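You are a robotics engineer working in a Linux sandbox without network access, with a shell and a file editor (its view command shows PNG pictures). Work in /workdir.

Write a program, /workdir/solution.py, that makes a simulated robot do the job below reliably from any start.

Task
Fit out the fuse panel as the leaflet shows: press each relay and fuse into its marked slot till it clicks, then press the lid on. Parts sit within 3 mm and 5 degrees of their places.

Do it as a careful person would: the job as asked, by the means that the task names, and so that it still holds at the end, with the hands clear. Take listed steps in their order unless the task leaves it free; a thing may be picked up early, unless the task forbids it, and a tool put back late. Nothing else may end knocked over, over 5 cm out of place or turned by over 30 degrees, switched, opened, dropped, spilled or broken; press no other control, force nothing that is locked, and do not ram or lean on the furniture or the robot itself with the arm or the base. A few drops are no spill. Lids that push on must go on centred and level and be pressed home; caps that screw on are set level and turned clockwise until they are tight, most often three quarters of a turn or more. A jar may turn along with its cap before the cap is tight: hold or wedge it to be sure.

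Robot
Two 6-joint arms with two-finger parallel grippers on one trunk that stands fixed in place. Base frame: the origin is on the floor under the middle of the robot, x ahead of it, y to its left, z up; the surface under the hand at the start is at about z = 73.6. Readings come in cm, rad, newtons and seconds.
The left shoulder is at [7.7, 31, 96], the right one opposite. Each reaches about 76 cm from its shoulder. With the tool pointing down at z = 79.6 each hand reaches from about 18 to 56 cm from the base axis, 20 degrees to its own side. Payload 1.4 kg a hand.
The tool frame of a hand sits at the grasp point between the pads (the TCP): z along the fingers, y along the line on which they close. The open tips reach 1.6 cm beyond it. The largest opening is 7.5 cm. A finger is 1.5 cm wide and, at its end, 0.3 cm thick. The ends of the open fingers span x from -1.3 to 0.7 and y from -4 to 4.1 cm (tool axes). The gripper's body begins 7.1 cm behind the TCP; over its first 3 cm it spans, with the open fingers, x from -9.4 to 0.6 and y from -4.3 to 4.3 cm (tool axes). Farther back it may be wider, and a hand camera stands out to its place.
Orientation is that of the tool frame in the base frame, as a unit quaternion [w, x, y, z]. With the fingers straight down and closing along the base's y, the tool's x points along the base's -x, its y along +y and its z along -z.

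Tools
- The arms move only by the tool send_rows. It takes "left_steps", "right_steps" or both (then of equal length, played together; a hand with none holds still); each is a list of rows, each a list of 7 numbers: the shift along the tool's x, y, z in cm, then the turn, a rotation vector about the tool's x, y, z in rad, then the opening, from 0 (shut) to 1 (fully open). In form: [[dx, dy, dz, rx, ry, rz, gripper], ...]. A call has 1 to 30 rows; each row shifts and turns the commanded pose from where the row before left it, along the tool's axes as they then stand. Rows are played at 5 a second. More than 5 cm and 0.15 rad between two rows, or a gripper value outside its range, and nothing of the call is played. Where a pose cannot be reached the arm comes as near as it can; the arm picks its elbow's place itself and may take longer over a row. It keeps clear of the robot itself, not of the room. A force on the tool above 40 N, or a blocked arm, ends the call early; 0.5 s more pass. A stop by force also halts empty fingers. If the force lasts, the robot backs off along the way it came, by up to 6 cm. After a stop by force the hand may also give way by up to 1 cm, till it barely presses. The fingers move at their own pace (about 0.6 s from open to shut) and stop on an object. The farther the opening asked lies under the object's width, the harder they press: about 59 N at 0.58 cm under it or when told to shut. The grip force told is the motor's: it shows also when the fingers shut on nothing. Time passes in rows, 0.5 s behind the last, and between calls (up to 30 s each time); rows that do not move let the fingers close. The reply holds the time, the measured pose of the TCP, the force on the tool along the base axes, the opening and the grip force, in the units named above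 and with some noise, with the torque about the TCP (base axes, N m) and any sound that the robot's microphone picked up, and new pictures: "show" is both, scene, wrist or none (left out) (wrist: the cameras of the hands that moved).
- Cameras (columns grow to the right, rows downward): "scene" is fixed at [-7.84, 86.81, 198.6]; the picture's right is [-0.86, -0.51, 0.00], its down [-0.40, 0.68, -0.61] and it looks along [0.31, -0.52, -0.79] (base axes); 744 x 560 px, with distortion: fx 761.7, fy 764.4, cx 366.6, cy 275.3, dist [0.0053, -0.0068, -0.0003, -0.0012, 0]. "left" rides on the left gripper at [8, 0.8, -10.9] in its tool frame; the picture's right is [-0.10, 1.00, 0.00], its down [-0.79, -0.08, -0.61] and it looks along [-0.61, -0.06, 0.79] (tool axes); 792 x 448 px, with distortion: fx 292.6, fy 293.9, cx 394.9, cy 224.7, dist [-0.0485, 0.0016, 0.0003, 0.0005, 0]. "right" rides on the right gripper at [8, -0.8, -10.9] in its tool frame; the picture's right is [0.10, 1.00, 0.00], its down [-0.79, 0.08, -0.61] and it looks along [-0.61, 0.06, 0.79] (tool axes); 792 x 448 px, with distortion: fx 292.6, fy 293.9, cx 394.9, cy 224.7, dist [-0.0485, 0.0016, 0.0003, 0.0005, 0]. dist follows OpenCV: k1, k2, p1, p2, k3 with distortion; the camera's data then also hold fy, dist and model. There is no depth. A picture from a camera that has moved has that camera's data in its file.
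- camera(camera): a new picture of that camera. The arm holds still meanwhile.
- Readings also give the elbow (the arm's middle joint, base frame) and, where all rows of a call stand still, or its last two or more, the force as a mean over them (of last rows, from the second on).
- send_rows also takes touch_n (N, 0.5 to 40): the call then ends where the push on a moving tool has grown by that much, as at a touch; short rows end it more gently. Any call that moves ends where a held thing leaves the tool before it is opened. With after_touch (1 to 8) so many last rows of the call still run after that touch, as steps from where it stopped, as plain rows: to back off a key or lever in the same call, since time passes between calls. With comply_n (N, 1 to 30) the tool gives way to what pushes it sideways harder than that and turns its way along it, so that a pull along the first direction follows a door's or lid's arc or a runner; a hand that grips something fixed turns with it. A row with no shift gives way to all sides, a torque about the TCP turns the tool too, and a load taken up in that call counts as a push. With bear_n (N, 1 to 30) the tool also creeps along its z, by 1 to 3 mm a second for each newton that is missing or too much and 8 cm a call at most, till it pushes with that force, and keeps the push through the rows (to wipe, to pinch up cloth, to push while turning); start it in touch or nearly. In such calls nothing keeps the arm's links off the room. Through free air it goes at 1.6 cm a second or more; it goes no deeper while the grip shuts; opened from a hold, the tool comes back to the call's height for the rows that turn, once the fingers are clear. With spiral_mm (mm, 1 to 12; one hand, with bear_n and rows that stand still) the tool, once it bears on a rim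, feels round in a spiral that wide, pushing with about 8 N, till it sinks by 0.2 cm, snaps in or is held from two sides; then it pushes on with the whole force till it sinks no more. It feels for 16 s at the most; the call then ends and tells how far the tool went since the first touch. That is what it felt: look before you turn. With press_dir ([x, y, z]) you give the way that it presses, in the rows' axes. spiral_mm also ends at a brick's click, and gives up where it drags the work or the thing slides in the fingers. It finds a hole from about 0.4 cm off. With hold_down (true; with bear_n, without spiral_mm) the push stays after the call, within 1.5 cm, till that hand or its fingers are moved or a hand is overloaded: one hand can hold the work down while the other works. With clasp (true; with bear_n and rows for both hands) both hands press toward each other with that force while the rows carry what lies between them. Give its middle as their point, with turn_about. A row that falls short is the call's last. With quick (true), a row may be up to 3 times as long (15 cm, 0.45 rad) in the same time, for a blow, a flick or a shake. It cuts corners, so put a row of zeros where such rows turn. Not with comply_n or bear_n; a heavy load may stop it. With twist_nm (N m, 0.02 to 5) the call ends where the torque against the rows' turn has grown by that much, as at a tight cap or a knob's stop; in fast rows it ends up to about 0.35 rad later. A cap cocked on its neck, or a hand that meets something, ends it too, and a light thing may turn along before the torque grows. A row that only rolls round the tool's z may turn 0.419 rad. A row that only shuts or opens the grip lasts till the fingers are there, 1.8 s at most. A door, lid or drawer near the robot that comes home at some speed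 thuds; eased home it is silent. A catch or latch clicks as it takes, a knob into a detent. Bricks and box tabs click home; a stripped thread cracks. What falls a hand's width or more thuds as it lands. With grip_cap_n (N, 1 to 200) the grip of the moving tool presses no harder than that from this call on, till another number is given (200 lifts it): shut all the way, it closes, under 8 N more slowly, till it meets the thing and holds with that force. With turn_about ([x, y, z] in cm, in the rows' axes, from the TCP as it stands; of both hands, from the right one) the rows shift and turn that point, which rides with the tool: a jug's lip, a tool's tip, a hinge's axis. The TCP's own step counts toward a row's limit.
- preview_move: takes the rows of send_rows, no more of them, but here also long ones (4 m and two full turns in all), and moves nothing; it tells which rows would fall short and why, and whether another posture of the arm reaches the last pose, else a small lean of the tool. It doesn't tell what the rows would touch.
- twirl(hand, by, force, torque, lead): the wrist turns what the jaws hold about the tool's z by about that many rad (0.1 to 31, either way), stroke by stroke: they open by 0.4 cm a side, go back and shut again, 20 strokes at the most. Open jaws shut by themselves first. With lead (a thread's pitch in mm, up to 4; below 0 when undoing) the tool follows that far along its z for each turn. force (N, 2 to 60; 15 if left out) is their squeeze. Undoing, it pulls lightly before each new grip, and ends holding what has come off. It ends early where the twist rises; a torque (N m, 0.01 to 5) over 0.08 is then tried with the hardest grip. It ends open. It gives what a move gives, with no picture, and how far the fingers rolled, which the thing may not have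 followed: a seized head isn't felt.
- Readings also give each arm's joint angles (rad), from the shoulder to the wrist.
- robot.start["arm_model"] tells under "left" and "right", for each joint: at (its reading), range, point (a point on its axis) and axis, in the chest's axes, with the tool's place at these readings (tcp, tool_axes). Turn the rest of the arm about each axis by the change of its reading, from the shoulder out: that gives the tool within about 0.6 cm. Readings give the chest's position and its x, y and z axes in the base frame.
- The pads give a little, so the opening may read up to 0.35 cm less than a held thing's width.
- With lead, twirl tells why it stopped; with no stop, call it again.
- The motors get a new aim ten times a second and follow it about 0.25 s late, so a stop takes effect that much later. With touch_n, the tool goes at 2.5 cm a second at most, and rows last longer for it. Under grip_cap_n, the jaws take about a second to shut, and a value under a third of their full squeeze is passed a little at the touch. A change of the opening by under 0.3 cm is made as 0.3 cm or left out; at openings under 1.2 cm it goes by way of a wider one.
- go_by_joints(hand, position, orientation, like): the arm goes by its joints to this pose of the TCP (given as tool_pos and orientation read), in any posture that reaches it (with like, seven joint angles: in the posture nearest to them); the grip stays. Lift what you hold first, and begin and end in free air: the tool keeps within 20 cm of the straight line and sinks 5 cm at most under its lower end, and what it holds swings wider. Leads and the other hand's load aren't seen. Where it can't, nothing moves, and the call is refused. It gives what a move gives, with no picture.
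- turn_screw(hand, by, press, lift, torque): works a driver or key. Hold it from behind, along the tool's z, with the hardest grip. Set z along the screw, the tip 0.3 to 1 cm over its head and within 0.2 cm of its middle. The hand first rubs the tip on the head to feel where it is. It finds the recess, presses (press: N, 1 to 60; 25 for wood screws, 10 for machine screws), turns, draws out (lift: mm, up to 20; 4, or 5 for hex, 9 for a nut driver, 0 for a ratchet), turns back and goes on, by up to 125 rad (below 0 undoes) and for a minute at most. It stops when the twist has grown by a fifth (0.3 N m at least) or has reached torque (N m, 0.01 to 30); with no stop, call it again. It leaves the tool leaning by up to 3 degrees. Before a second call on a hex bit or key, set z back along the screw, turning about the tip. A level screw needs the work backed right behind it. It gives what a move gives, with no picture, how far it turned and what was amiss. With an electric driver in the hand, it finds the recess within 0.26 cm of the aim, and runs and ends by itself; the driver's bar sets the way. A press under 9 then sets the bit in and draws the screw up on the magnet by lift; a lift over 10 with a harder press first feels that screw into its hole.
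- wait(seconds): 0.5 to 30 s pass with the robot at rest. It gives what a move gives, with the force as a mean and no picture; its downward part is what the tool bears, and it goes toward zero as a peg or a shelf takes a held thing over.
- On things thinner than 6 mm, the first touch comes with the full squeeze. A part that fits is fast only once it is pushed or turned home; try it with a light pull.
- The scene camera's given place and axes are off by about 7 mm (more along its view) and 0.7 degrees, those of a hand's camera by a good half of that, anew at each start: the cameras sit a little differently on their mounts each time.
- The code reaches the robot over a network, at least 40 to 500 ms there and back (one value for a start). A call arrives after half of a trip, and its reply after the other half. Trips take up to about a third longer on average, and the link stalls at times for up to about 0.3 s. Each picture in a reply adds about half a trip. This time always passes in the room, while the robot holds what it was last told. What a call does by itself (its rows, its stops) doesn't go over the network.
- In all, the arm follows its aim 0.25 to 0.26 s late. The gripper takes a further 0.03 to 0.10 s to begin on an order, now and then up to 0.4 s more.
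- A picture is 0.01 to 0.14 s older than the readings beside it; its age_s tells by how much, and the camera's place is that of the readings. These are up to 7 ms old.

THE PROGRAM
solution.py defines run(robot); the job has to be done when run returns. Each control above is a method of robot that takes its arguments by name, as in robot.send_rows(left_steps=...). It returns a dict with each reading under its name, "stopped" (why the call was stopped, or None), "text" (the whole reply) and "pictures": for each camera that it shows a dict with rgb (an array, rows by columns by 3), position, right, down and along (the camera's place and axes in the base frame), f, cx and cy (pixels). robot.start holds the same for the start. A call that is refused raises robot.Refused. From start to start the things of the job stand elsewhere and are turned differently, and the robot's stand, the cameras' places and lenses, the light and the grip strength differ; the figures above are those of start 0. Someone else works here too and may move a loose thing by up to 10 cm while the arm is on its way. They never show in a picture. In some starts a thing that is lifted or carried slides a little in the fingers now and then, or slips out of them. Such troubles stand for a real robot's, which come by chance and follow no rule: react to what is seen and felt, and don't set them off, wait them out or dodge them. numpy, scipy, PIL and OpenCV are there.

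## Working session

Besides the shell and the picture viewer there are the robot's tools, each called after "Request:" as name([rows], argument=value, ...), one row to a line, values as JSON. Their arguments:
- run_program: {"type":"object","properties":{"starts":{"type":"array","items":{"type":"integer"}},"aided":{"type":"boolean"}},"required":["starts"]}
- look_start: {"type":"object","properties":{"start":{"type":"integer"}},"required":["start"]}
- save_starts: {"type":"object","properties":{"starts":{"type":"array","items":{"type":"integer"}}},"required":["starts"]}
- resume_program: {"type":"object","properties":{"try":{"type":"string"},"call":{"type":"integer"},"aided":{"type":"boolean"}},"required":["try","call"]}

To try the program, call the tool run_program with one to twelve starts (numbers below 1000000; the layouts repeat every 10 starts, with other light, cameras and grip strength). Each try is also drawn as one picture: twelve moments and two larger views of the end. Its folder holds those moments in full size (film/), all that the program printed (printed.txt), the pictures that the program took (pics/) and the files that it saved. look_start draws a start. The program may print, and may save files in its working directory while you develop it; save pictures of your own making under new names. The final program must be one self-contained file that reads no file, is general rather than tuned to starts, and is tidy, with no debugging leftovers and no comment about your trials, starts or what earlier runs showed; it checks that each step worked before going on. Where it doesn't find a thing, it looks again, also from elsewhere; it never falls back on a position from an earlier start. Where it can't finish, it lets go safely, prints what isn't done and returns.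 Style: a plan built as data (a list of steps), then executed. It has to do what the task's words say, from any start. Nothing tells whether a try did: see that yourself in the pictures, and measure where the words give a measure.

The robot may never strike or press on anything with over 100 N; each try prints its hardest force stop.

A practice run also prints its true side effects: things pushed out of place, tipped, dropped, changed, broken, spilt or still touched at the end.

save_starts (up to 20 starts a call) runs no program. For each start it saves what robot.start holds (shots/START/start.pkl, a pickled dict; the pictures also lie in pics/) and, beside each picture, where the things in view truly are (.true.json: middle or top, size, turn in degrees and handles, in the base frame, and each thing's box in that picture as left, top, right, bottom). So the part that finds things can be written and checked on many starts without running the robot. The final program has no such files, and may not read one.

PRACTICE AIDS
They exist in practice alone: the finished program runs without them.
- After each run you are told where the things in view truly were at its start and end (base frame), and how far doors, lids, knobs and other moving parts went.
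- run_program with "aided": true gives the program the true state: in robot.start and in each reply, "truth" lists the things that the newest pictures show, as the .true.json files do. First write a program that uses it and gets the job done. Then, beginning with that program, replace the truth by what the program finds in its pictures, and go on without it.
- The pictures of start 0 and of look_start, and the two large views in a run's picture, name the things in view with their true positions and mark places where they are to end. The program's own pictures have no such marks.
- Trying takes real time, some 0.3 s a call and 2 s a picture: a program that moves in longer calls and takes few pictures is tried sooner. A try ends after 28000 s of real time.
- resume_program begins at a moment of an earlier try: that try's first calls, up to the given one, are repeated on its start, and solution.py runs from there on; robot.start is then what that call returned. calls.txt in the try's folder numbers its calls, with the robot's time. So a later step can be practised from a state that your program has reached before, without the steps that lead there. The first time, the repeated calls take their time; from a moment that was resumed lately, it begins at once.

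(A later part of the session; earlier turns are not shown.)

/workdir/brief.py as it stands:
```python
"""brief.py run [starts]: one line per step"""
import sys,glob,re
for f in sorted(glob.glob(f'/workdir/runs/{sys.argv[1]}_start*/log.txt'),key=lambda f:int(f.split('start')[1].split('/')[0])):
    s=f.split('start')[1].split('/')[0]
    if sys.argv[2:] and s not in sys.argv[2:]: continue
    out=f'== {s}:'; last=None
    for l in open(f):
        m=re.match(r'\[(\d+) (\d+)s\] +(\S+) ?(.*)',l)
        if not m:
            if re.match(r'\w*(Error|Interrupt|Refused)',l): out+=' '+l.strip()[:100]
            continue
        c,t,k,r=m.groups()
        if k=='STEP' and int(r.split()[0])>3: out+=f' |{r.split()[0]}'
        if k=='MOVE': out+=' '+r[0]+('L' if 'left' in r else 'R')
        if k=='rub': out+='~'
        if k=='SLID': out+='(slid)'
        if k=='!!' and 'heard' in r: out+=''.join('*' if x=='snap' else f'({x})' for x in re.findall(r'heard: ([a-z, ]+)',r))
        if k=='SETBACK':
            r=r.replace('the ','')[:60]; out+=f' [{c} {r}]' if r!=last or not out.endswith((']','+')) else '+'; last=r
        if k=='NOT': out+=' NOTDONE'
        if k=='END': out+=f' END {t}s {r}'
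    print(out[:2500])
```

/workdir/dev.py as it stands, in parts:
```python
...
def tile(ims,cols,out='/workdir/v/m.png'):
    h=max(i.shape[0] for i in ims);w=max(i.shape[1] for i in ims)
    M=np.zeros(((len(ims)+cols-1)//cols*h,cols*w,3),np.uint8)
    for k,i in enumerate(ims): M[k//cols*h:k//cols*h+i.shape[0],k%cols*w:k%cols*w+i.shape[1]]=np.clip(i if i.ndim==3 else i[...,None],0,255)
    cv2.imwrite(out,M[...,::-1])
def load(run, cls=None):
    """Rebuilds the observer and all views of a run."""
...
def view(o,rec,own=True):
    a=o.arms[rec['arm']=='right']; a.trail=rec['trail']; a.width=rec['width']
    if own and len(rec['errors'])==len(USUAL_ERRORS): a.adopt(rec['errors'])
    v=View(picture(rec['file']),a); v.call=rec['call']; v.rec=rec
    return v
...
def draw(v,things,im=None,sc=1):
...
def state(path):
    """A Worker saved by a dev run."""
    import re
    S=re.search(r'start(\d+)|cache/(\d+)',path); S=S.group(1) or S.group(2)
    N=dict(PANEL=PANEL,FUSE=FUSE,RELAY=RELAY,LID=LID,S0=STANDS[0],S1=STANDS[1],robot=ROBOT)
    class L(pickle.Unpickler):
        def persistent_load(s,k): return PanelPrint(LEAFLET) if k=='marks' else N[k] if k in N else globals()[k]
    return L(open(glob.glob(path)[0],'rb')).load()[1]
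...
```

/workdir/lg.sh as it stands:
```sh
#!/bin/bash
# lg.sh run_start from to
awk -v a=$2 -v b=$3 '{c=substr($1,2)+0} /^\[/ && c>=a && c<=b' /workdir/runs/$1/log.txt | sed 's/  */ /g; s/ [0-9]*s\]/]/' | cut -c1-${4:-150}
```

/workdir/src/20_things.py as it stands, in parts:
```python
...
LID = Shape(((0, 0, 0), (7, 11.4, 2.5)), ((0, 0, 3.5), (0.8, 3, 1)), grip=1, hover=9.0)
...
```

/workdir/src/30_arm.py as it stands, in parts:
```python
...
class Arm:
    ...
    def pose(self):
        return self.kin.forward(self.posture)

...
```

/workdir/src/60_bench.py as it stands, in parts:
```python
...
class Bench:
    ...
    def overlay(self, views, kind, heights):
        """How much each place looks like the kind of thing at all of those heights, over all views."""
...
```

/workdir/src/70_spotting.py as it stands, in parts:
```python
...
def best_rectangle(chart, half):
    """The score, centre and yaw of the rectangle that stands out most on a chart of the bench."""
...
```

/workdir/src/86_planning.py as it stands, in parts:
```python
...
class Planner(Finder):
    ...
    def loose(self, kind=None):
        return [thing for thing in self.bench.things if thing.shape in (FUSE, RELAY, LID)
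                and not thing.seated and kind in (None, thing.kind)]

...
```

Request:
run_program(starts=[1,12,57,8,28,80,79,16])

```text
start 1: the program ran to its end; ended at 1986 s after 762 calls; force stops 0; side effects: none; picture: runs/030_start1/film.png
truly, at the start (base frame, cm): relay middle [41.9, -23.2, 76.4], turned 117.0 degrees; relay middle [34.1, -53.5, 76.4], turned 109.0 degrees; relay middle [9.1, -54.3, 76.4], turned 167.0 degrees; relay middle [36.1, -30.8, 76.4], turned -131.0 degrees; relay middle [33.9, -45.2, 76.4], turned -164.0 degrees; maxi fuse middle [66.8, -0.4, 75.4], turned -131.0 degrees; maxi fuse middle [66.3, -45.6, 75.4], turned -47.0 degrees; maxi fuse middle [90.4, -4.1, 75.4], turned 13.0 degrees; maxi fuse middle [83.6, -34.4, 75.4], turned 57.0 degrees; maxi fuse middle [77.6, -30.6, 75.4], turned -31.0 degrees; maxi fuse middle [55.4, -14.6, 75.4], turned -114.0 degrees; maxi fuse middle [82.3, -5.7, 75.4], turned -125.0 degrees; maxi fuse middle [47.7, -8.2, 75.4], turned -133.0 degrees; maxi fuse middle [49.0, -22.7, 75.4], turned 112.0 degrees; maxi fuse middle [63.3, -6.5, 75.4], turned 125.0 degrees; fuse panel lid middle [24.9, -70.9, 78.5], turned 42.0 degrees
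truly, at the end (base frame, cm): maxi fuse middle [46.0, -33.7, 79.5], turned 35.0 degrees; maxi fuse middle [49.7, -31.2, 79.5], turned 35.0 degrees; maxi fuse middle [52.2, -34.8, 79.5], turned 35.0 degrees; fuse panel lid middle [52.2, -34.8, 81.3], turned 35.0 degrees; relay stand middle [23.3, -45.8, 75.9], turned -145.0 degrees

start 12: the program ran to its end; ended at 2749 s after 1151 calls; force stops 6, the hardest at 50 N; side effects: none; picture: runs/030_start12/film.png
truly, at the start (base frame, cm): relay middle [45.0, -19.6, 76.4], turned -12.0 degrees; relay middle [63.4, -12.4, 76.6], turned -88.0 degrees; relay middle [46.3, -29.2, 76.4], turned -85.0 degrees; relay middle [50.6, 3.6, 76.4], turned 49.0 degrees; relay middle [47.3, -3.3, 76.4], turned -63.0 degrees; maxi fuse middle [82.2, -4.0, 75.4], turned -4.0 degrees; maxi fuse middle [69.7, 19.4, 75.4], turned 167.0 degrees; maxi fuse middle [85.7, 32.3, 75.4], turned -97.0 degrees; maxi fuse middle [76.1, 27.5, 75.4], turned 154.0 degrees; maxi fuse middle [52.7, 11.6, 75.4], turned 102.0 degrees; maxi fuse middle [41.7, 10.3, 75.4], turned 3.0 degrees; maxi fuse middle [78.4, 14.1, 75.4], turned -16.0 degrees; maxi fuse middle [56.0, 19.4, 75.4], turned 96.0 degrees; maxi fuse middle [76.0, 22.1, 75.4], turned 175.0 degrees; maxi fuse middle [41.9, 44.1, 75.4], turned -27.0 degrees; fuse panel lid middle [79.0, -29.8, 78.5], turned 96.0 degrees
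truly, at the end (base frame, cm): relay middle [39.8, 24.9, 76.4], turned 173.0 degrees; relay middle [63.4, -12.4, 76.6], turned -88.0 degrees; relay middle [72.2, 2.7, 79.7], turned 92.0 degrees; relay middle [70.9, -6.2, 79.9], turned 92.0 degrees; relay middle [70.8, -1.8, 79.8], turned 92.0 degrees; maxi fuse middle [82.2, -4.0, 75.4], turned -4.0 degrees; maxi fuse middle [66.1, 6.9, 79.5], turned 92.0 degrees; maxi fuse middle [85.7, 32.3, 75.4], turned -97.0 degrees; maxi fuse middle [57.4, 54.6, 75.4], turned 162.0 degrees; maxi fuse middle [66.0, 11.3, 79.5], turned 92.0 degrees; maxi fuse middle [41.7, 10.3, 75.4], turned 3.0 degrees; maxi fuse middle [56.0, 19.4, 75.4], turned 96.0 degrees; maxi fuse middle [38.7, -6.0, 75.4], turned 30.0 degrees; maxi fuse middle [41.9, 44.1, 75.4], turned -27.0 degrees; fuse panel lid middle [79.5, 18.4, 78.7], turned -72.0 degrees; relay stand middle [59.7, -27.8, 75.9], turned -88.0 degrees
olution.py", line 2180, in note
    if os.path.exists('/workdir/STOP') or r['clock'] > s.start['clock'] + float(OPT.get('cap', 2400)) or len(SETBACKS) > int(OPT.get('setbacks', 20)): raise KeyboardInterrupt
                                                                                                                                                       ^^^^^^^^^^^^^^^^^^^^^^^
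KeyboardInterrupt

start 57: the program ran to its end; ended at 1525 s after 629 calls; force stops 0; side effects: none; picture: runs/030_start57/film.png
truly, at the start (base frame, cm): relay middle [54.0, -10.2, 76.1], turned 97.0 degrees; relay middle [49.1, -32.9, 76.1], turned 173.0 degrees; relay middle [47.4, -24.4, 76.1], turned 0.0 degrees; relay middle [62.6, -45.4, 76.1], turned -142.0 degrees; relay middle [53.9, 4.0, 76.1], turned -126.0 degrees; maxi fuse middle [53.4, 16.8, 75.2], turned 148.0 degrees; maxi fuse middle [53.3, 46.3, 75.2], turned -29.0 degrees; maxi fuse middle [74.5, 41.3, 75.2], turned 107.0 degrees; maxi fuse middle [41.1, 18.3, 75.2], turned 20.0 degrees; maxi fuse middle [54.6, -2.1, 75.2], turned 26.0 degrees; maxi fuse middle [69.9, 21.4, 75.2], turned 74.0 degrees; maxi fuse middle [51.0, 27.2, 75.2], turned 117.0 degrees; maxi fuse middle [69.6, 47.4, 75.2], turned 157.0 degrees; maxi fuse middle [78.3, 11.8, 75.2], turned 62.0 degrees; maxi fuse middle [42.4, 12.7, 75.2], turned 58.0 degrees; fuse panel lid middle [79.2, -31.8, 78.2], turned -67.0 degrees
truly, at the end (base frame, cm): relay middle [69.9, 10.9, 79.5], turned -81.0 degrees; relay middle [70.6, 6.6, 79.6], turned 99.0 degrees; relay middle [71.3, 2.2, 79.6], turned 99.0 degrees; relay middle [72.6, -6.5, 79.5], turned 99.0 degrees; relay middle [72.0, -2.1, 79.5], turned 99.0 degrees; maxi fuse middle [68.3, -7.2, 79.3], turned 99.0 degrees; maxi fuse middle [67.6, -2.8, 79.3], turned 99.0 degrees; maxi fuse middle [67.0, 1.5, 79.3], turned 99.0 degrees; maxi fuse middle [66.3, 5.9, 79.3], turned 99.0 degrees; maxi fuse middle [65.6, 10.3, 79.3], turned 99.0 degrees; maxi fuse middle [61.2, 9.6, 79.3], turned 99.0 degrees; maxi fuse middle [61.9, 5.2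, 79.3], turned 99.0 degrees; maxi fuse middle [62.6, 0.8, 79.3], turned 99.0 degrees; maxi fuse middle [78.3, 11.8, 75.2], turned 62.0 degrees; maxi fuse middle [64.0, -7.9, 79.3], turned 99.0 degrees; fuse panel lid middle [79.0, -31.1, 78.2], turned -68.0 degrees
Not done: fit 50 A into slot 4 of row 3 (it is out of sight or reach).
Not done: press the lid on (an earlier step is not done).

start 8: the program ran to its end; ended at 1407 s after 549 calls; force stops 0; side effects: none; picture: runs/030_start8/film.png
truly, at the start (base frame, cm): relay middle [62.7, -17.9, 75.9], turned -46.0 degrees; relay middle [46.4, -2.4, 75.9], turned -97.0 degrees; relay middle [68.1, -50.8, 75.9], turned -10.0 degrees; relay middle [54.6, -14.8, 75.9], turned -18.0 degrees; relay middle [49.4, -28.7, 75.9], turned -71.0 degrees; maxi fuse middle [86.5, 23.8, 75.0], turned 17.0 degrees; maxi fuse middle [47.9, -14.7, 75.0], turned 95.0 degrees; maxi fuse middle [82.5, 30.7, 75.0], turned 43.0 degrees; maxi fuse middle [76.0, 16.6, 75.0], turned -124.0 degrees; maxi fuse middle [56.0, 20.8, 75.0], turned -104.0 degrees; maxi fuse middle [80.7, 7.3, 75.0], turned -125.0 degrees; maxi fuse middle [65.0, 13.4, 75.2], turned 44.0 degrees; maxi fuse middle [55.9, 6.5, 75.0], turned -18.0 degrees; maxi fuse middle [86.6, 15.2, 75.0], turned 180.0 degrees; maxi fuse middle [43.3, 18.9, 75.0], turned -21.0 degrees; fuse panel lid middle [73.3, -30.6, 78.0], turned 87.0 degrees
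truly, at the end (base frame, cm): relay middle [71.8, 7.0, 79.4], turned 88.0 degrees; relay middle [71.6, 2.6, 79.3], turned 88.0 degrees; relay middle [71.4, -1.8, 79.3], turned -92.0 degrees; relay middle [71.1, -10.6, 79.4], turned -92.0 degrees; relay middle [71.3, -6.2, 79.4], turned 88.0 degrees; maxi fuse middle [86.5, 23.8, 75.0], turned 17.0 degrees; maxi fuse middle [67.2, 2.8, 79.1], turned 88.0 degrees; maxi fuse middle [82.5, 30.7, 75.0], turned 43.0 degrees; maxi fuse middle [66.9, -6.1, 79.1], turned 88.0 degrees; maxi fuse middle [67.4, 7.2, 79.1], turned 88.0 degrees; maxi fuse middle [80.7, 7.3, 75.0], turned -125.0 degrees; maxi fuse middle [62.8, 2.9, 79.1], turned 88.0 degrees; maxi fuse middle [62.7, -1.5, 79.1], turned 88.0 degrees; maxi fuse middle [86.6, 15.2, 75.0], turned 180.0 degrees; maxi fuse middle [63.0, 7.3, 79.1], turned 88.0 degrees; fuse panel lid middle [71.6, -33.1, 78.0], turned 87.0 degrees
Not done: fit 50 A into slot 3 of row 2 (it is out of sight or reach).
Not done: fit 60 A into slot 5 of row 2 (it is out of sight or reach).
Not done: fit 50 A into slot 4 of row 3 (it is out of sight or reach).
Not done: fit 20 A into slot 5 of row 3 (it is out of sight or reach).
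Not done: press the lid on (an earlier step is not done).

start 28: the program ran to its end; ended at 2286 s after 941 calls; force stops 0; side effects: none; picture: runs/030_start28/film.png
truly, at the start (base frame, cm): relay middle [63.0, -7.9, 76.3], turned -46.0 degrees; relay middle [46.8, 7.6, 76.3], turned -97.0 degrees; relay middle [68.5, -40.9, 76.3], turned -10.0 degrees; relay middle [55.0, -4.8, 76.3], turned -18.0 degrees; relay middle [49.8, -18.7, 76.3], turned -71.0 degrees; maxi fuse middle [86.9, 33.8, 75.4], turned 17.0 degrees; maxi fuse middle [48.2, -4.7, 75.4], turned 95.0 degrees; maxi fuse middle [82.8, 40.7, 75.4], turned 43.0 degrees; maxi fuse middle [76.3, 26.6, 75.4], turned -124.0 degrees; maxi fuse middle [56.4, 30.8, 75.4], turned -104.0 degrees; maxi fuse middle [81.1, 17.3, 75.4], turned -125.0 degrees; maxi fuse middle [65.3, 23.4, 75.6], turned 44.0 degrees; maxi fuse middle [56.3, 16.4, 75.4], turned -18.0 degrees; maxi fuse middle [87.0, 25.2, 75.4], turned 180.0 degrees; maxi fuse middle [43.7, 28.9, 75.4], turned -21.0 degrees; fuse panel lid middle [73.6, -20.6, 78.4], turned 87.0 degrees
truly, at the end (base frame, cm): fuse panel lid middle [67.4, 8.3, 81.3], turned 88.0 degrees

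start 80: the program ran to its end; ended at 1988 s after 802 calls; force stops 0; side effects: none; picture: runs/030_start80/film.png
truly, at the start (base frame, cm): relay middle [29.7, -51.7, 76.0], turned -18.0 degrees; relay middle [41.2, -65.2, 76.0], turned 102.0 degrees; relay middle [39.5, -35.5, 76.0], turned -40.0 degrees; relay middle [21.8, -43.6, 76.0], turned -11.0 degrees; maxi fuse middle [63.0, -12.7, 75.0], turned -84.0 degrees; maxi fuse middle [59.8, -57.9, 75.0], turned 31.0 degrees; maxi fuse middle [70.3, -9.2, 75.0], turned -25.0 degrees; maxi fuse middle [75.2, -31.5, 75.0], turned -33.0 degrees; maxi fuse middle [57.3, -15.1, 75.0], turned 44.0 degrees; maxi fuse middle [76.5, -40.5, 75.0], turned 80.0 degrees; maxi fuse middle [72.5, -48.0, 75.0], turned -172.0 degrees; maxi fuse middle [47.3, -28.4, 75.0], turned 54.0 degrees; maxi fuse middle [86.2, -22.4, 75.0], turned -35.0 degrees; maxi fuse middle [76.6, -5.8, 75.0], turned 14.0 degrees; fuse panel lid middle [40.9, -89.2, 78.1], turned 7.0 degrees; relay stand middle [28.9, -65.4, 75.5], turned -129.0 degrees
truly, at the end (base frame, cm): maxi fuse middle [59.2, -40.1, 79.1], turned 51.0 degrees; maxi fuse middle [53.7, -46.9, 79.2], turned 51.0 degrees; maxi fuse middle [50.9, -50.3, 79.1], turned 51.0 degrees; maxi fuse middle [48.1, -53.7, 79.1], turned 51.0 degrees; maxi fuse middle [44.7, -50.9, 79.1], turned 51.0 degrees; maxi fuse middle [53.0, -40.7, 79.1], turned 51.0 degrees; maxi fuse middle [47.5, -47.5, 79.1], turned 51.0 degrees; maxi fuse middle [55.8, -37.3, 79.1], turned 51.0 degrees; fuse panel lid middle [53.7, -46.9, 80.9], turned 51.0 degrees; relay stand middle [28.9, -65.4, 75.5], turned -129.0 degrees

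start 79: the program ran to its end; ended at 1806 s after 774 calls; force stops 0; side effects: none; picture: runs/030_start79/film.png
truly, at the start (base frame, cm): relay middle [0.6, -55.1, 76.3], turned -19.0 degrees; relay middle [44.0, -58.4, 76.3], turned 91.0 degrees; relay middle [17.8, -73.7, 76.3], turned -32.0 degrees; relay middle [49.3, -51.5, 76.3], turned -53.0 degrees; relay middle [17.8, -45.5, 76.3], turned -30.0 degrees; maxi fuse middle [24.4, -26.9, 75.4], turned 83.0 degrees; maxi fuse middle [51.6, -43.9, 75.4], turned 146.0 degrees; maxi fuse middle [62.5, -29.0, 75.4], turned -125.0 degrees; maxi fuse middle [30.7, -23.9, 75.4], turned 54.0 degrees; maxi fuse middle [22.8, -36.0, 75.4], turned -100.0 degrees; maxi fuse middle [36.2, -18.6, 75.4], turned 108.0 degrees; maxi fuse middle [45.1, -8.0, 75.4], turned 115.0 degrees; maxi fuse middle [64.1, -17.2, 75.4], turned -26.0 degrees; maxi fuse middle [57.6, -39.4, 75.4], turned 23.0 degrees; maxi fuse middle [30.6, -31.1, 75.4], turned -6.0 degrees; fuse panel lid middle [30.3, -86.6, 78.4], turned 173.0 degrees
truly, at the end (base frame, cm): relay middle [42.5, -43.2, 79.8], turned -124.0 degrees; relay middle [37.6, -50.5, 79.7], turned -124.0 degrees; maxi fuse middle [34.0, -48.0, 79.5], turned 56.0 degrees; maxi fuse middle [30.3, -45.6, 79.6], turned 56.0 degrees; maxi fuse middle [32.8, -41.9, 79.4], turned 56.0 degrees; maxi fuse middle [35.2, -38.3, 79.4], turned 56.0 degrees; maxi fuse middle [36.4, -44.4, 79.4], turned 56.0 degrees; maxi fuse middle [37.7, -34.6, 79.4], turned 56.0 degrees; fuse panel lid middle [36.4, -44.4, 81.2], turned -124.0 degrees; relay stand middle [13.5, -65.1, 75.8], turned -124.0 degrees

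start 16: the program ran to its end; ended at 1556 s after 606 calls; force stops 0; side effects: none; picture: runs/030_start16/film.png
truly, at the start (base frame, cm): relay middle [32.7, -15.8, 75.7], turned -131.0 degrees; relay middle [32.5, -25.9, 75.7], turned 110.0 degrees; relay middle [37.5, -4.2, 75.7], turned 7.0 degrees; relay middle [31.9, -34.0, 75.7], turned 160.0 degrees; relay middle [43.3, -36.3, 75.7], turned -1.0 degrees; maxi fuse middle [40.1, 17.9, 74.7], turned -8.0 degrees; maxi fuse middle [40.8, 26.1, 74.7], turned 18.0 degrees; maxi fuse middle [60.6, 59.3, 74.7], turned -10.0 degrees; maxi fuse middle [70.5, 17.1, 74.7], turned 34.0 degrees; maxi fuse middle [75.1, 31.5, 74.7], turned 132.0 degrees; maxi fuse middle [64.6, 27.5, 74.7], turned 91.0 degrees; maxi fuse middle [63.3, 1.4, 74.7], turned 101.0 degrees; maxi fuse middle [66.4, 33.6, 74.7], turned 96.0 degrees; maxi fuse middle [49.4, 53.6, 74.7], turned -117.0 degrees; maxi fuse middle [50.8, 27.7, 74.7], turned 79.0 degrees; fuse panel lid middle [65.4, -21.1, 77.8], turned -5.0 degrees
truly, at the end (base frame, cm): relay middle [59.9, 17.5, 79.1], turned -97.0 degrees; relay middle [59.4, 13.1, 79.1], turned -97.0 degrees; relay middle [58.8, 8.8, 79.1], turned -97.0 degrees; relay middle [57.7, 0.0, 79.1], turned -97.0 degrees; relay middle [58.2, 4.4, 79.1], turned -97.0 degrees; maxi fuse middle [55.5, 18.1, 78.8], turned 83.0 degrees; maxi fuse middle [55.0, 13.7, 78.8], turned 83.0 degrees; maxi fuse middle [49.5, 5.5, 78.8], turned 83.0 degrees; maxi fuse middle [53.8, 5.0, 78.8], turned 83.0 degrees; maxi fuse middle [53.3, 0.6, 78.8], turned 83.0 degrees; maxi fuse middle [51.2, 18.6, 78.8], turned 83.0 degrees; maxi fuse middle [50.0, 9.9, 78.8], turned 83.0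 degrees; maxi fuse middle [50.6, 14.2, 78.9], turned 83.0 degrees; maxi fuse middle [54.4, 9.3, 78.8], turned 83.0 degrees; maxi fuse middle [48.9, 1.2, 78.8], turned 83.0 degrees; fuse panel lid middle [54.4, 9.3, 80.6], turned 82.0 degrees
```

```bash
cd /workdir; python3 brief.py 030; for s in 57 8; do echo == $s; grep -E "MOVE|SETBACK|STEP [45] " runs/030_start$s/log.txt | cut -c1-150 | head -14; done
```

```text
== 1: |4 dR dR dR dR dR cR [88 60 A is not where it was] cR rR dR cR cL rR(slid)(slid) cR rR(slid)(slid) rR dR rR(slid)(slid) dR dR |5 cR fR~* |6 cR fR(slid) fR [386 right arm stopped: stopped in row 4 (right hand): arm was bl] fR [392 right arm stopped: stopped in row 5 (right hand): arm was bl] cR fR(slid) fR~* |7 fR~* |8 fR~* |9 cR fR~~* |10 fR~* |11 fR~* |12 cR fR~* |13 fR~* |14 fR~* |15 fR~* |16 fR~* |17 fR~* |18 cR fR~* |19 cR fR~* |20 fR~* |21 END 1986s real 2345 cpu 138 MB 354
== 8: |4 cR dL [60 30 A is not where it was] dL [76 30 A is not where it was] dL dR cL |5 cL cL fL~* [167 left arm stopped: stopped in row 3 (left hand): arm was bloc] |6 cL cL fL~* |7 cR cR cR fR~~~~ [284 MAIN does not go in] pR fR~* |8 cR cR fR~* |9 cR fR~* |10 cL fL~* |11 cR fL~* |12 [448 it is out of sight or reach] NOTDONE |13 fR~* |14 [466 it is out of sight or reach] NOTDONE |15 fL~* [483 left arm stopped: stopped in row 3 (left hand): arm was bloc] |16 cL fL~* |17 cR fR~* |18 [548 it is out of sight or reach] NOTDONE |19 [548 it is out of sight or reach] NOTDONE |12 [548 it is out of sight or reach] NOTDONE |14 [548 it is out of sight or reach] NOTDONE |18 [548 it is out of sight or reach] NOTDONE |19 [548 it is out of sight or reach] NOTDONE |21 END 1407s real 1638 cpu 142 MB 364
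== 12: |4 dL dL dL dL dL [84 50 A is not where it was] dL [98 50 A is not where it was] dL [115 50 A is not where it was] dL [129 50 A is not where it was] dL [143 50 A is not where it was] dL [158 50 A is not where it was] dL [172 50 A is not where it was] dL dL dL dL cR [224 right arm stopped: stopped in row 14 (right hand): held thin] |5 cR fL~ pL [281 left arm stopped: stopped in row 3 (left hand): arm was bloc] [285 FAN does not click] pL [295 left arm stopped: stopped in row 3 (left hand): arm was bloc] [299 FAN does not click] cL cR fL~~~~ [358 FAN does not go in] pL cR cL fL~ [412 left arm stopped: stopped in row 3 (left hand): arm was bloc] pL [425 left arm stopped: stopped in row 3 (left hand): arm was bloc] [429 FAN does not click] pL [440 left arm stopped: stopped in row 3 (left hand): arm was bloc] [444 FAN does not click] cL(slid) cL cR fL~~~~ pL [528 left arm stopped: stopped in row 3 (left hand): arm was bloc] [532 FAN does not click] pL [542 left arm stopped: stopped in row 3 (left hand): arm was bloc] [546 FAN does not click] cL(slid) fL~~~~ [597 FAN does not click] NOTDONE |6 pL [606 left arm stopped: stopped in row 3 (left hand): arm was bloc] [610 FAN does not click] pL [623 left arm stopped: stopped in row 3 (left hand): arm was bloc] [627 FAN does not click] cL(slid) fL~~~~ [673 FAN does not go in] pL fL~* fL [715 left arm stopped: stopped in row 3 (left hand): arm was bloc] pL(pop)(slid) fL~* fL [753 left arm stopped: stopped in row 3 (left hand): arm was bloc] pL [757 left arm stopped: stopped in row 5 (left hand): force on too](pop) pL(slid) fL~* cL [794 left arm stopped: stopped in row 3 (left hand): arm was bloc] pL [798 left arm stopped: stopped in row 4 (left hand): force on too] pL [802 left arm stopped: stopped in row 4 (left hand): force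 on too](pop) pL(slid) fL~* cL [841 left arm stopped: stopped in row 3 (left hand): arm was bloc] pL(pop)(slid) fL~* cL [879 left arm stopped: stopped in row 3 (left hand): arm was bloc] pL(pop) fL~* [903 left arm stopped: stopped in row 3 (left hand): arm was bloc] cL [921 left arm stopped: stopped in row 3 (left hand): arm was bloc] [923 left arm stopped: stopped in row 6 (left hand): force on too]+ NOTDONE |7 pL [927 left arm stopped: stopped in row 4 (left hand): force on too] pL [931 left arm stopped: stopped in row 5 (left hand): force on too](pop) pL(slid) fL~~~~ pR [978 fingers missed MAIN]+ NOTDONE |8 cR cR fR~* [1036 right arm stopped: stopped in row 3 (right hand): arm was bl] |9 
== 16: |4 dL [39 20 A is not where it was] dL [53 20 A is not where it was] dR [61 30 A is not where it was] dR dL [89 40 A is not where it was] dL [96 40 A is not where it was] dL dL |5 cL fL~* |6 cR cR fL~* |7 cL fL~* |8 cR fL~* |9 cR fL~* |10 fL~* |11 cL fL~* |12 fL~* |13 cL fL~* |14 cL fL~* |15 cL fL~* |16 cL fL~* |17 cR fL~* |18 cL [528 50 A is not where it was] fL~* |19 cL fL~* |20 fR~* |21 END 1556s real 1766 cpu 111 MB 363
== 28: |4 dL [46 30 A is not where it was] dL [62 30 A is not where it was] dR dL cL cR rL dL rL dL dL dL rL dL dL dL dL rL dL [306 60 A is not where it was] dL dL [329 60 A is not where it was] dL dL |5 cL fL~* |6 cR cL fL~* |7 cR cL cL [459 MAIN is not where it was] cL [468 MAIN is not where it was] cL cL fL~* |8 cL cL fL~* |9 cR cL cR fR~* [624 right arm stopped: stopped in row 3 (right hand): arm was bl] |10 cL [631 60 A is not where it was] cL fL~* |11 fL~* |12 cL fL~* |13 cR fL~* |14 fL~* |15 fL~* |16 cL fL~* |17 cL fL~* |18 cL fL~* |19 cL fL~* |20 cR fL~* |21 END 2286s real 2599 cpu 186 MB 360
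== 57: |4 dL dL cL dR |5 cR fL~* |6 cR cR cR cL fL~* [199 left arm stopped: stopped in row 3 (left hand): arm was bloc] |7 cL cR cR fL~* [262 left arm stopped: stopped in row 3 (left hand): arm was bloc] |8 cL cR fR~* |9 cR cR cR fR~* |10 fL~* |11 cL fL~* |12 cL fR~* |13 cL fR~* |14 cL fR~* |15 fR~* |16 cL fL~* |17 cL fR~* |18 [594 it is out of sight or reach] NOTDONE |19 cL fR~* |18 [628 it is out of sight or reach] NOTDONE |21 END 1525s real 1744 cpu 133 MB 366
== 79: |4 cR |5 fR~* |6 cR(slid) fR~* |7 cR fR~* |8 cR fR~* |9 cR fR~* |10 fR~* |11 cR fR~ [248 right arm stopped: out of reach] pR* |12 cR fR~ [291 right arm stopped: out of reach] pR* |13 cR fR~ [332 right arm stopped: out of reach] pR* |14 fR(pop)~* cR fR~ [398 right arm stopped: out of reach] pR* |15 cR fR~ [441 right arm stopped: out of reach] pR* |16 cR fR~ [483 right arm stopped: out of reach] pR* |17 cR fR [522 right arm stopped: out of reach] pR fR [541 right arm stopped: out of reach] pR fR(pop)~* fR~ [583 right arm stopped: out of reach] pR* |18 fR(pop)~* cR fR~ [647 right arm stopped: out of reach] pR* |19 fR(pop)~~~~* cR fR~ [726 right arm stopped: out of reach] pR* |20 fR~ [758 right arm stopped: out of reach] pR* |21 END 1806s real 2165 cpu 99 MB 372
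== 80: |4 cR dR dR dR [78 30 A is not where it was] dR dR [103 40 A is not where it was] dR dR dR dR dR dR dL [173 20 A is not where it was] dR cR rR(slid) dR dR dR [262 50 A is not where it was] dR [276 50 A is not where it was] dR dR |5 cR cR fR~* |6 cR cR fR~* |7 cR fR~* |8 cR cR fR~* |9 cR cR fR~* |10 cR fR~* |11 fR~* |12 cR fR~* |13 cR fR~* |14 cR fR~* |15 fR~* |16 fR~* |17 cR fR~* |18 cR fR~* |19 cR fR~* |20 fR~* |21 END 1988s real 2253 cpu 140 MB 357
== 57
[37 123s] STEP 4 bring the parts within reach
[40 160s] MOVE drag 30 A left 8.5 lean 20 20  [68.89 49.18 75.46] [55.37 52.8  75.46] rest 0
[51 190s] MOVE drag 50 A left 8.8 lean 25 25 X [74.23 42.69 75.46] [62.1  49.69 75.46] rest 0
[61 216s] MOVE carry 20 A left 5.3 lean 40 40  [70.08 22.4  75.46] [40.   -4.   75.46] rest 0
[76 244s] MOVE drag lid right 16.0 lean 25 25 X [ 79.46 -30.55  77.51] [ 78.81 -28.14  77.51] rest 0
[97 318s] STEP 5 fit FAN into slot 1 of row 1
[97 318s] MOVE carry FAN right 4.3 lean -37 53 X [54.35 -9.94 76.41] [46.    2.   77.51] rest 0
[111 354s] MOVE fit FAN left 1.9 lean 53 53  [45.81  1.85 77.51] [69.81 12.1  80.31] rest 3
[130 398s] MOVE carry PUMP right 9.6 lean 47 47 X [54.24  5.38 76.41] [34.   26.   76.41] rest 0
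[143 432s] MOVE carry FAN right 9.5 lean 25 25 X [ 50.35 -32.08  76.41] [ 46.   -34.    76.41] rest 0
[156 461s] MOVE carry FAN right 7.5 lean -40 50 X [ 45.72 -34.04  76.41] [ 42.   -14.    76.31] rest 0
[168 491s] MOVE carry FAN left 5.3 lean 50 -40  [ 41.64 -14.05  76.31] [36.    8.   76.41] rest 2
[183 526s] MOVE fit FAN left 3.2 lean -29 61  [35.93  7.85 76.41] [70.58  7.77 80.31] rest 1
[199 565s] SETBACK the left arm stopped: stopped in row 3 (left hand): the arm was blocked; the commanded pose is now the measured one
== 8
[37 122s] STEP 4 bring the parts within reach
[45 181s] MOVE carry FAN right 8.8 lean 42 42 X [ 62.16 -17.65  76.09] [42.    8.   76.09] rest 0
[57 208s] MOVE drag 30 A left 7.8 lean 37 37  [65.48 13.03 75.14] [51.48 13.03 75.14] rest 0
[60 221s] SETBACK the 30 A is not where it was
[66 239s] MOVE drag 30 A left 7.6 lean 37 37  [65.53 12.83 75.14] [51.53 12.83 75.14] rest 0
[76 269s] SETBACK the 30 A is not where it was
[81 281s] MOVE drag 40 A left 13.1 lean 25 25 X [75.42 16.74 75.14] [71.52 14.49 75.14] rest 0
[90 305s] MOVE drag lid right 17.1 lean 17 17 X [ 72.68 -30.82  77.19] [ 71.22 -33.35  77.19] rest 0
[113 386s] MOVE carry 40 A left 6.8 lean 48 48  [71.97 14.35 75.14] [ 38.   -14.    75.14] rest 0
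[127 418s] STEP 5 fit FAN into slot 1 of row 1
[127 418s] MOVE carry FAN left 7.1 lean -42 48 X [41.8   7.89 76.09] [42.    8.   77.19] rest 0
[139 452s] MOVE carry FAN left 5.1 lean 48 -42  [41.84  8.12 77.19] [40.   28.   76.09] rest 3
[151 480s] MOVE fit FAN left 3.1 lean -29 61  [40.01 28.2  76.09] [71.8   6.84 79.99] rest 1
[167 516s] SETBACK the left arm stopped: stopped in row 3 (left hand): the arm was blocked; the commanded pose is now the measured one
```

```bash
cd /workdir && bash lg.sh 030_start57 76 97 170 | head -20; bash lg.sh 030_start8 90 113 170 | head -20;  bash lg.sh 030_start28 66 100 170 | grep -A8 "drag lid"; cat src/82_looking.py | sed -n 1,100p
```

```text
[76] MOVE drag lid right 16.0 lean 25 25 X [ 79.46 -30.55 77.51] [ 78.81 -28.14 77.51] rest 0
[79] snap 78 [ 0.19 0.16 -0. -0.03 -0. -0.01] 0.67
[80] settled [ 0.07 -0.14 -0.03 0.24 0.05 -0.08]
[97] STEP 5 fit FAN into slot 1 of row 1
[97] MOVE carry FAN right 4.3 lean -37 53 X [54.35 -9.94 76.41] [46. 2. 77.51] rest 0
[90] snap 90 [-0. 0.03 -0.35 -0.77 -0.07 -0.01] 0.71
[90] MOVE drag lid right 17.1 lean 17 17 X [ 72.68 -30.82 77.19] [ 71.22 -33.35 77.19] rest 0
[93] snap 92 [ 0.26 0.16 -0. 0.03 0.02 0.78] 0.44
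[94] settled [-0.03 0.13 0.03 -0.19 -0.27 -0.19]
[113] MOVE carry 40 A left 6.8 lean 48 48 [71.97 14.35 75.14] [ 38. -14. 75.14] rest 0
# ---------------------------------------------------------------- looking

SIGHTING_NOISE = np.array([0.04, 0.04, 0.06, 0.0016, 0.0016, 0.0016])
PANEL_MARKS = grid(np.linspace(-5.5, 5.5, 5), np.linspace(-10, 10, 7), [0])


class Observer(Mover):
    """Finds the things on the bench, and learns the arms' errors from pictures of the panel."""

    def __init__(self, robot):
        super().__init__(robot)
        self.views = [arm.look() for arm in self.arms]
        self.open_view = dict(zip(self.arms, self.views))
        self.marks = PanelPrint(LEAFLET)
        self.panel = None

    def look_from(self, arm, posture, alone=True):
        arm.opening = FULL_OPENING
        self.travel(arm, posture, alone=alone, still=1, show="wrist")
        return arm.look()

    def find_panel(self):
        for lean, yaws in ((0.7, (-0.7, 0.0, 0.7)), (0.35, (1.1, 0.35, -0.35, -1.1)), (0.9, (-0.9, -0.2, 0.2, 0.9))):
            for arm, yaw in product(self.arms, yaws):
                pose = frame(tool_axes(yaw, lean))
                wrist = arm.kin.base + 24 * heading(arm.kin.rest[0]) + 24 * UP
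                posture = arm.kin.solve(shifted(pose, wrist - apply(pose, arm.kin.wrist)))
                if arm.kin.margin(posture) > 0.05 and abs(yaw - posture[0]) < 1.3:
                    self.views.append(self.look_from(arm, posture, alone=False))
            if self.spot_panel():
                return self.take_in([], 70)
        raise Setback("the panel is not in sight")

    def spot_panel(self):
        for offset in (0, 3, -3, 6, -6):
            guesses = [(score, pose, view) for view in self.views
                       for score, pose in self.marks.find(view, self.bench.level + PANEL_HEIGHT + offset)]
            for _, pose, view in sorted(guesses, key=lambda guess: -guess[0])[:4]:
                if self.sight(view, pose, 12):
                    self.panel = Thing("panel", PANEL, pose)
                    self.bench.things.append(self.panel)
                    self.calibrate()
                    return True
        return False

    def sight(self, view, pose, reach):
        """Measures the panel's pose in the view's camera, if enough of it shows within reach pixels of the guess."""
        local, view.sighting = inverse(view.pose) @ pose, None
        if sample(view.clear, view.pixels(apply(local, PANEL_MARKS))).mean() > 0.6:
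            local = self.marks.search(view, local, reach) if reach else local
            local, share, information = self.marks.align(view, local, view.clear)
            if share > 0.7 and (not reach or sample(view.clear, view.pixels(apply(local, PANEL_MARKS))).mean() > 0.84):
                spread = np.linalg.inv(information + 1e-3 * np.eye(6)) + np.diag(SIGHTING_NOISE ** 2)
                view.sighting = local, np.linalg.inv(np.linalg.cholesky(spread))
        return view.sighting is not None

    def take_in(self, views, reach):
        """Adds views to the calibration and the chart. Sightings that disagree with the rest are made again."""
        self.views += views
        for view in self.views:
            if not view.sighting:
                self.sight(view, self.panel.pose, reach)
        self.calibrate()
        for view in self.views:
            if not view.sighting or length((view.pose @ view.sighting[0])[:3, 3] - self.panel.place) > 0.5:
                self.sight(view, self.panel.pose, 0)
        self.calibrate()
        self.bench.chart(self.views)

    def calibrate(self):
        """Finds the arms' errors and the panel's pose that agree best with all sightings."""
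        groups = []
        for arm in self.arms:
            seen = [(view.joints, view.trail, *view.sighting) for view in self.views if view.arm is arm and view.sighting]
            groups.append([np.array(column) for column in zip(*seen)])

        def misfit(values):
            terms = [values[4:]]
            for arm, group, errors in zip(self.arms, groups, USUAL_ERRORS + values[4:].reshape(2, -1) * ERROR_SPREAD):
                if group:
                    joints, trail, local, weight = group
                    off = difference(level_pose(values[3], values[:3]), arm.camera(joints, trail, errors) @ local)
                    off = (weight @ off[..., None])[..., 0]
                    terms.append((off / (1 + (off ** 2).sum(axis=1, keepdims=True) / 25) ** 0.4).ravel())
            return np.concatenate(terms)

        first = np.concatenate([self.panel.place, rotvec(self.panel.pose)[2:],
                                *((arm.errors - USUAL_ERRORS) / ERROR_SPREAD for arm in self.arms)])
        values = least_squares(misfit, first, x_scale="jac", max_nfev=40).x
        self.panel.pose = level_pose(values[3], values[:3])
        self.bench.level = values[2] - PANEL_HEIGHT
        for arm, errors in zip(self.arms, USUAL_ERRORS + values[4:].reshape(2, -1) * ERROR_SPREAD):
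            arm.adopt(errors)
        for view in self.views:
            view.correct()

    def vantages(self, arm, heights, count=5000):
        """Postures of all sorts that keep the hand well clear, at the given heights over the bench."""
        draw = self.random.uniform
        swing = draw(-2.1, 2.1, count)
```

```bash
cd /workdir && sed -n 100,186p src/82_looking.py; cat > /tmp/a.py <<'EOF'
from dev import *
ims=[]
for run,a,b in (('030_start57',82,97),('030_start8',96,113)):
    W=state(f'runs/{run}/state4_*.pkl'); o=load(run); o.arms=W.arms
    V=[view(o,r,False) for r in o.d['views'] if a<r['call']<=b]
    lid=W.loose('lid')[0]; print([(v.call,v.arm.name[0],v.pose[:3,3].round()) for v in V])
    for vs in (V[:3],V):
        ov=W.bench.overlay(vs,'lid',[5,.25]); print(best_rectangle(ov*W.bench.top,LID.half[:2]))
    ims+=[cv2.resize(draw(v,[lid]),None,fx=.55,fy=.55) for v in V[:3]]
tile(ims,3)
EOF
python3 - < /tmp/a.py
```

```text
        swing = draw(-2.1, 2.1, count)
        place = arm.kin.base * [1, 1, 0] + draw(10, 62, (count, 1)) * heading(swing)
        pose = frame(tool_axes(swing + draw(-1.9, 1.9, count), draw(-0.8, 1.0, count)), place)
        pose = raised(pose @ frame(rot(np.outer(draw(-0.25, 0.25, count), [1, 0, 0]))), self.bench.level + draw(*heights, count))
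        postures = arm.kin.solve(pose)
        postures = postures[arm.kin.margin(postures) > 0.16]
        return postures[self.bench.without().clearance(arm, postures, FULL_OPENING, self.partner_balls(arm)) > 3.5]

    def visibility(self, arm, postures, points):
        """How many pixels a level square cm at each point would get, and how steeply it would be seen."""
        view, cameras = self.open_view[arm], arm.kin.forward(postures) @ arm.mount
        local = apply(inverse(cameras), points)
        shown = sample(cv2.erode(view.clear, np.ones((15, 15)), borderValue=0), view.pixels(local)) * (local[..., 2] > 8)
        rays = cameras[:, None, :3, 3] - points
        plate = apply(self.bench.chest, PLATE_CENTRE) + PLATE_HALF * UP
        crossing = points + rays * (plate[2] - points[:, 2:]) / rays[..., 2:]
        shown = shown * np.any(np.abs(crossing - plate)[..., :2] > PLATE_HALF[:2], axis=-1)
        steep = rays[..., 2] / length(rays)
        return shown * steep * (view.lens[0, 0] / length(rays)) ** 2, steep

    def visit(self, stops):
        """Takes a picture at each (arm, posture), always going on to the nearest."""
        stops, views = list(stops), []
        while stops:
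            last = views[-1].arm if views else None
            ways = [np.abs(posture - arm.posture).max() + 9 * (arm is not last) for arm, posture in stops]
            arm, posture = stops.pop(int(np.argmin(ways)))
            try:
                views.append(self.look_from(arm, posture))
            except Setback:
                continue
        return views

    def scan(self, points, count, heights=(20, 36)):
        """Pictures that together show the points from above and from different sides."""
        stops, worth, eyes = [], [], []
        for arm in self.arms:
            postures = self.vantages(arm, heights)[:500]
            if len(postures):
                density, steep = self.visibility(arm, postures, points)
                stops += [(arm, posture) for posture in postures]
                worth.append(np.sqrt(np.minimum(density / 120, 1)) * steep)
                eyes.append(apply(arm.kin.forward(postures), arm.mount[:3, 3]))
        if not stops:
            raise Setback("there is no room to look around")
        worth, eyes, need, chosen = np.vstack(worth), np.vstack(eyes), np.ones(len(points)), []
        for _ in range(count):
            best = np.argmax(worth ** 2 @ need)
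            chosen.append(stops[best])
            need *= 1 - 0.85 * worth[best] ** 2
            worth *= np.minimum(length(eyes - eyes[best]) / 14, 1)[:, None]
        return self.visit(chosen)

    def bench_points(self):
        points = apply(self.panel.pose, grid(np.arange(-32, 25, 4), np.arange(-60, 61, 4), [-PANEL_HEIGHT]))
        return points[look_up(self.bench.top, points)]

    def survey(self):
        self.take_in(self.scan(self.bench_points(), 9), 40)
        self.choose_parking()

    def fill_gaps(self):
        """Looks at the part of the bench that has been seen worst."""
        points = self.bench_points()
        seen = look_up(sum(self.bench.sharpness(view) for view in self.views), points)
        self.take_in(self.scan(points[seen <= np.median(seen)], 6, (14, 36)), 40)

    def learn_errors(self):
        """Looks at the panel from those postures that tell the most about each arm."""
        stops = []
        for arm in self.arms:
            postures = self.vantages(arm, (9, 26), 20000)
            density = self.visibility(arm, postures, apply(self.panel.pose, PANEL_MARKS))[0]
            worth = np.minimum(density.mean(axis=1) / 130, 1) * ((density > 0).mean(axis=1) > 0.8)
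            order = np.argsort(-worth)[:300]
            postures, worth = postures[order], worth[order]
            seen = [inverse(arm.camera(postures, 0, arm.errors + errors)) @ self.panel.pose
                    for errors in np.vstack([0 * ERROR_SPREAD, 0.01 * np.diag(ERROR_SPREAD)])]
            slopes = np.stack([difference(seen[0], other) * 100 / SIGHTING_NOISE for other in seen[1:]], axis=-1)
            gains = np.swapaxes(slopes, 1, 2) @ slopes * worth[:, None, None] ** 3
            known = np.eye(len(ERROR_SPREAD))
            for _ in range(9):
                best = np.linalg.slogdet(known + gains)[1].argmax()
                known = known + gains[best]
                gains[best] = 0
                stops.append((arm, postures[best]))
        self.take_in(self.visit(stops), 40)
[(85, 'r', array([ 55., -39.,  90.])), (86, 'r', array([ 49., -25., 102.])), (87, 'r', array([ 41., -39., 110.])), (88, 'r', array([ 51., -37., 110.])), (89, 'r', array([ 35., -30., 104.])), (90, 'r', array([ 52., -19., 102.])), (92, 'l', array([ 34.,  53., 108.])), (93, 'l', array([ 54.,  53., 109.])), (94, 'l', array([ 49.,  11., 104.])), (95, 'l', array([ 41.,  35., 102.])), (96, 'l', array([ 37.,   1., 104.])), (97, 'l', array([ 60.,  34., 105.]))]
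(0.030009955167770386, array([ 73.5, -14.5]), np.float64(1.734243196200371))
(0.16169220209121704, array([96. ,  9.5]), np.float64(0.02990074476207536))
[(99, 'r', array([ 50., -18., 101.])), (100, 'r', array([ 45., -28., 109.])), (101, 'r', array([ 54., -36., 104.])), (102, 'r', array([ 54., -43., 107.])), (103, 'r', array([ 42., -38., 117.])), (105, 'r', array([ 45., -34., 102.])), (106, 'r', array([ 45., -19., 102.])), (107, 'r', array([ 48.,  -3., 101.])), (109, 'l', array([35., 43., 99.])), (110, 'l', array([ 37.,  17., 101.])), (111, 'l', array([ 54.,  22., 103.])), (113, 'l', array([ 55.,  38., 106.]))]
(0.25801438093185425, array([ 94.25, -25.25]), np.float64(0.3887096819069797))
(0.28846004605293274, array([ 96.25, -14.75]), np.float64(2.960173731445461))
```

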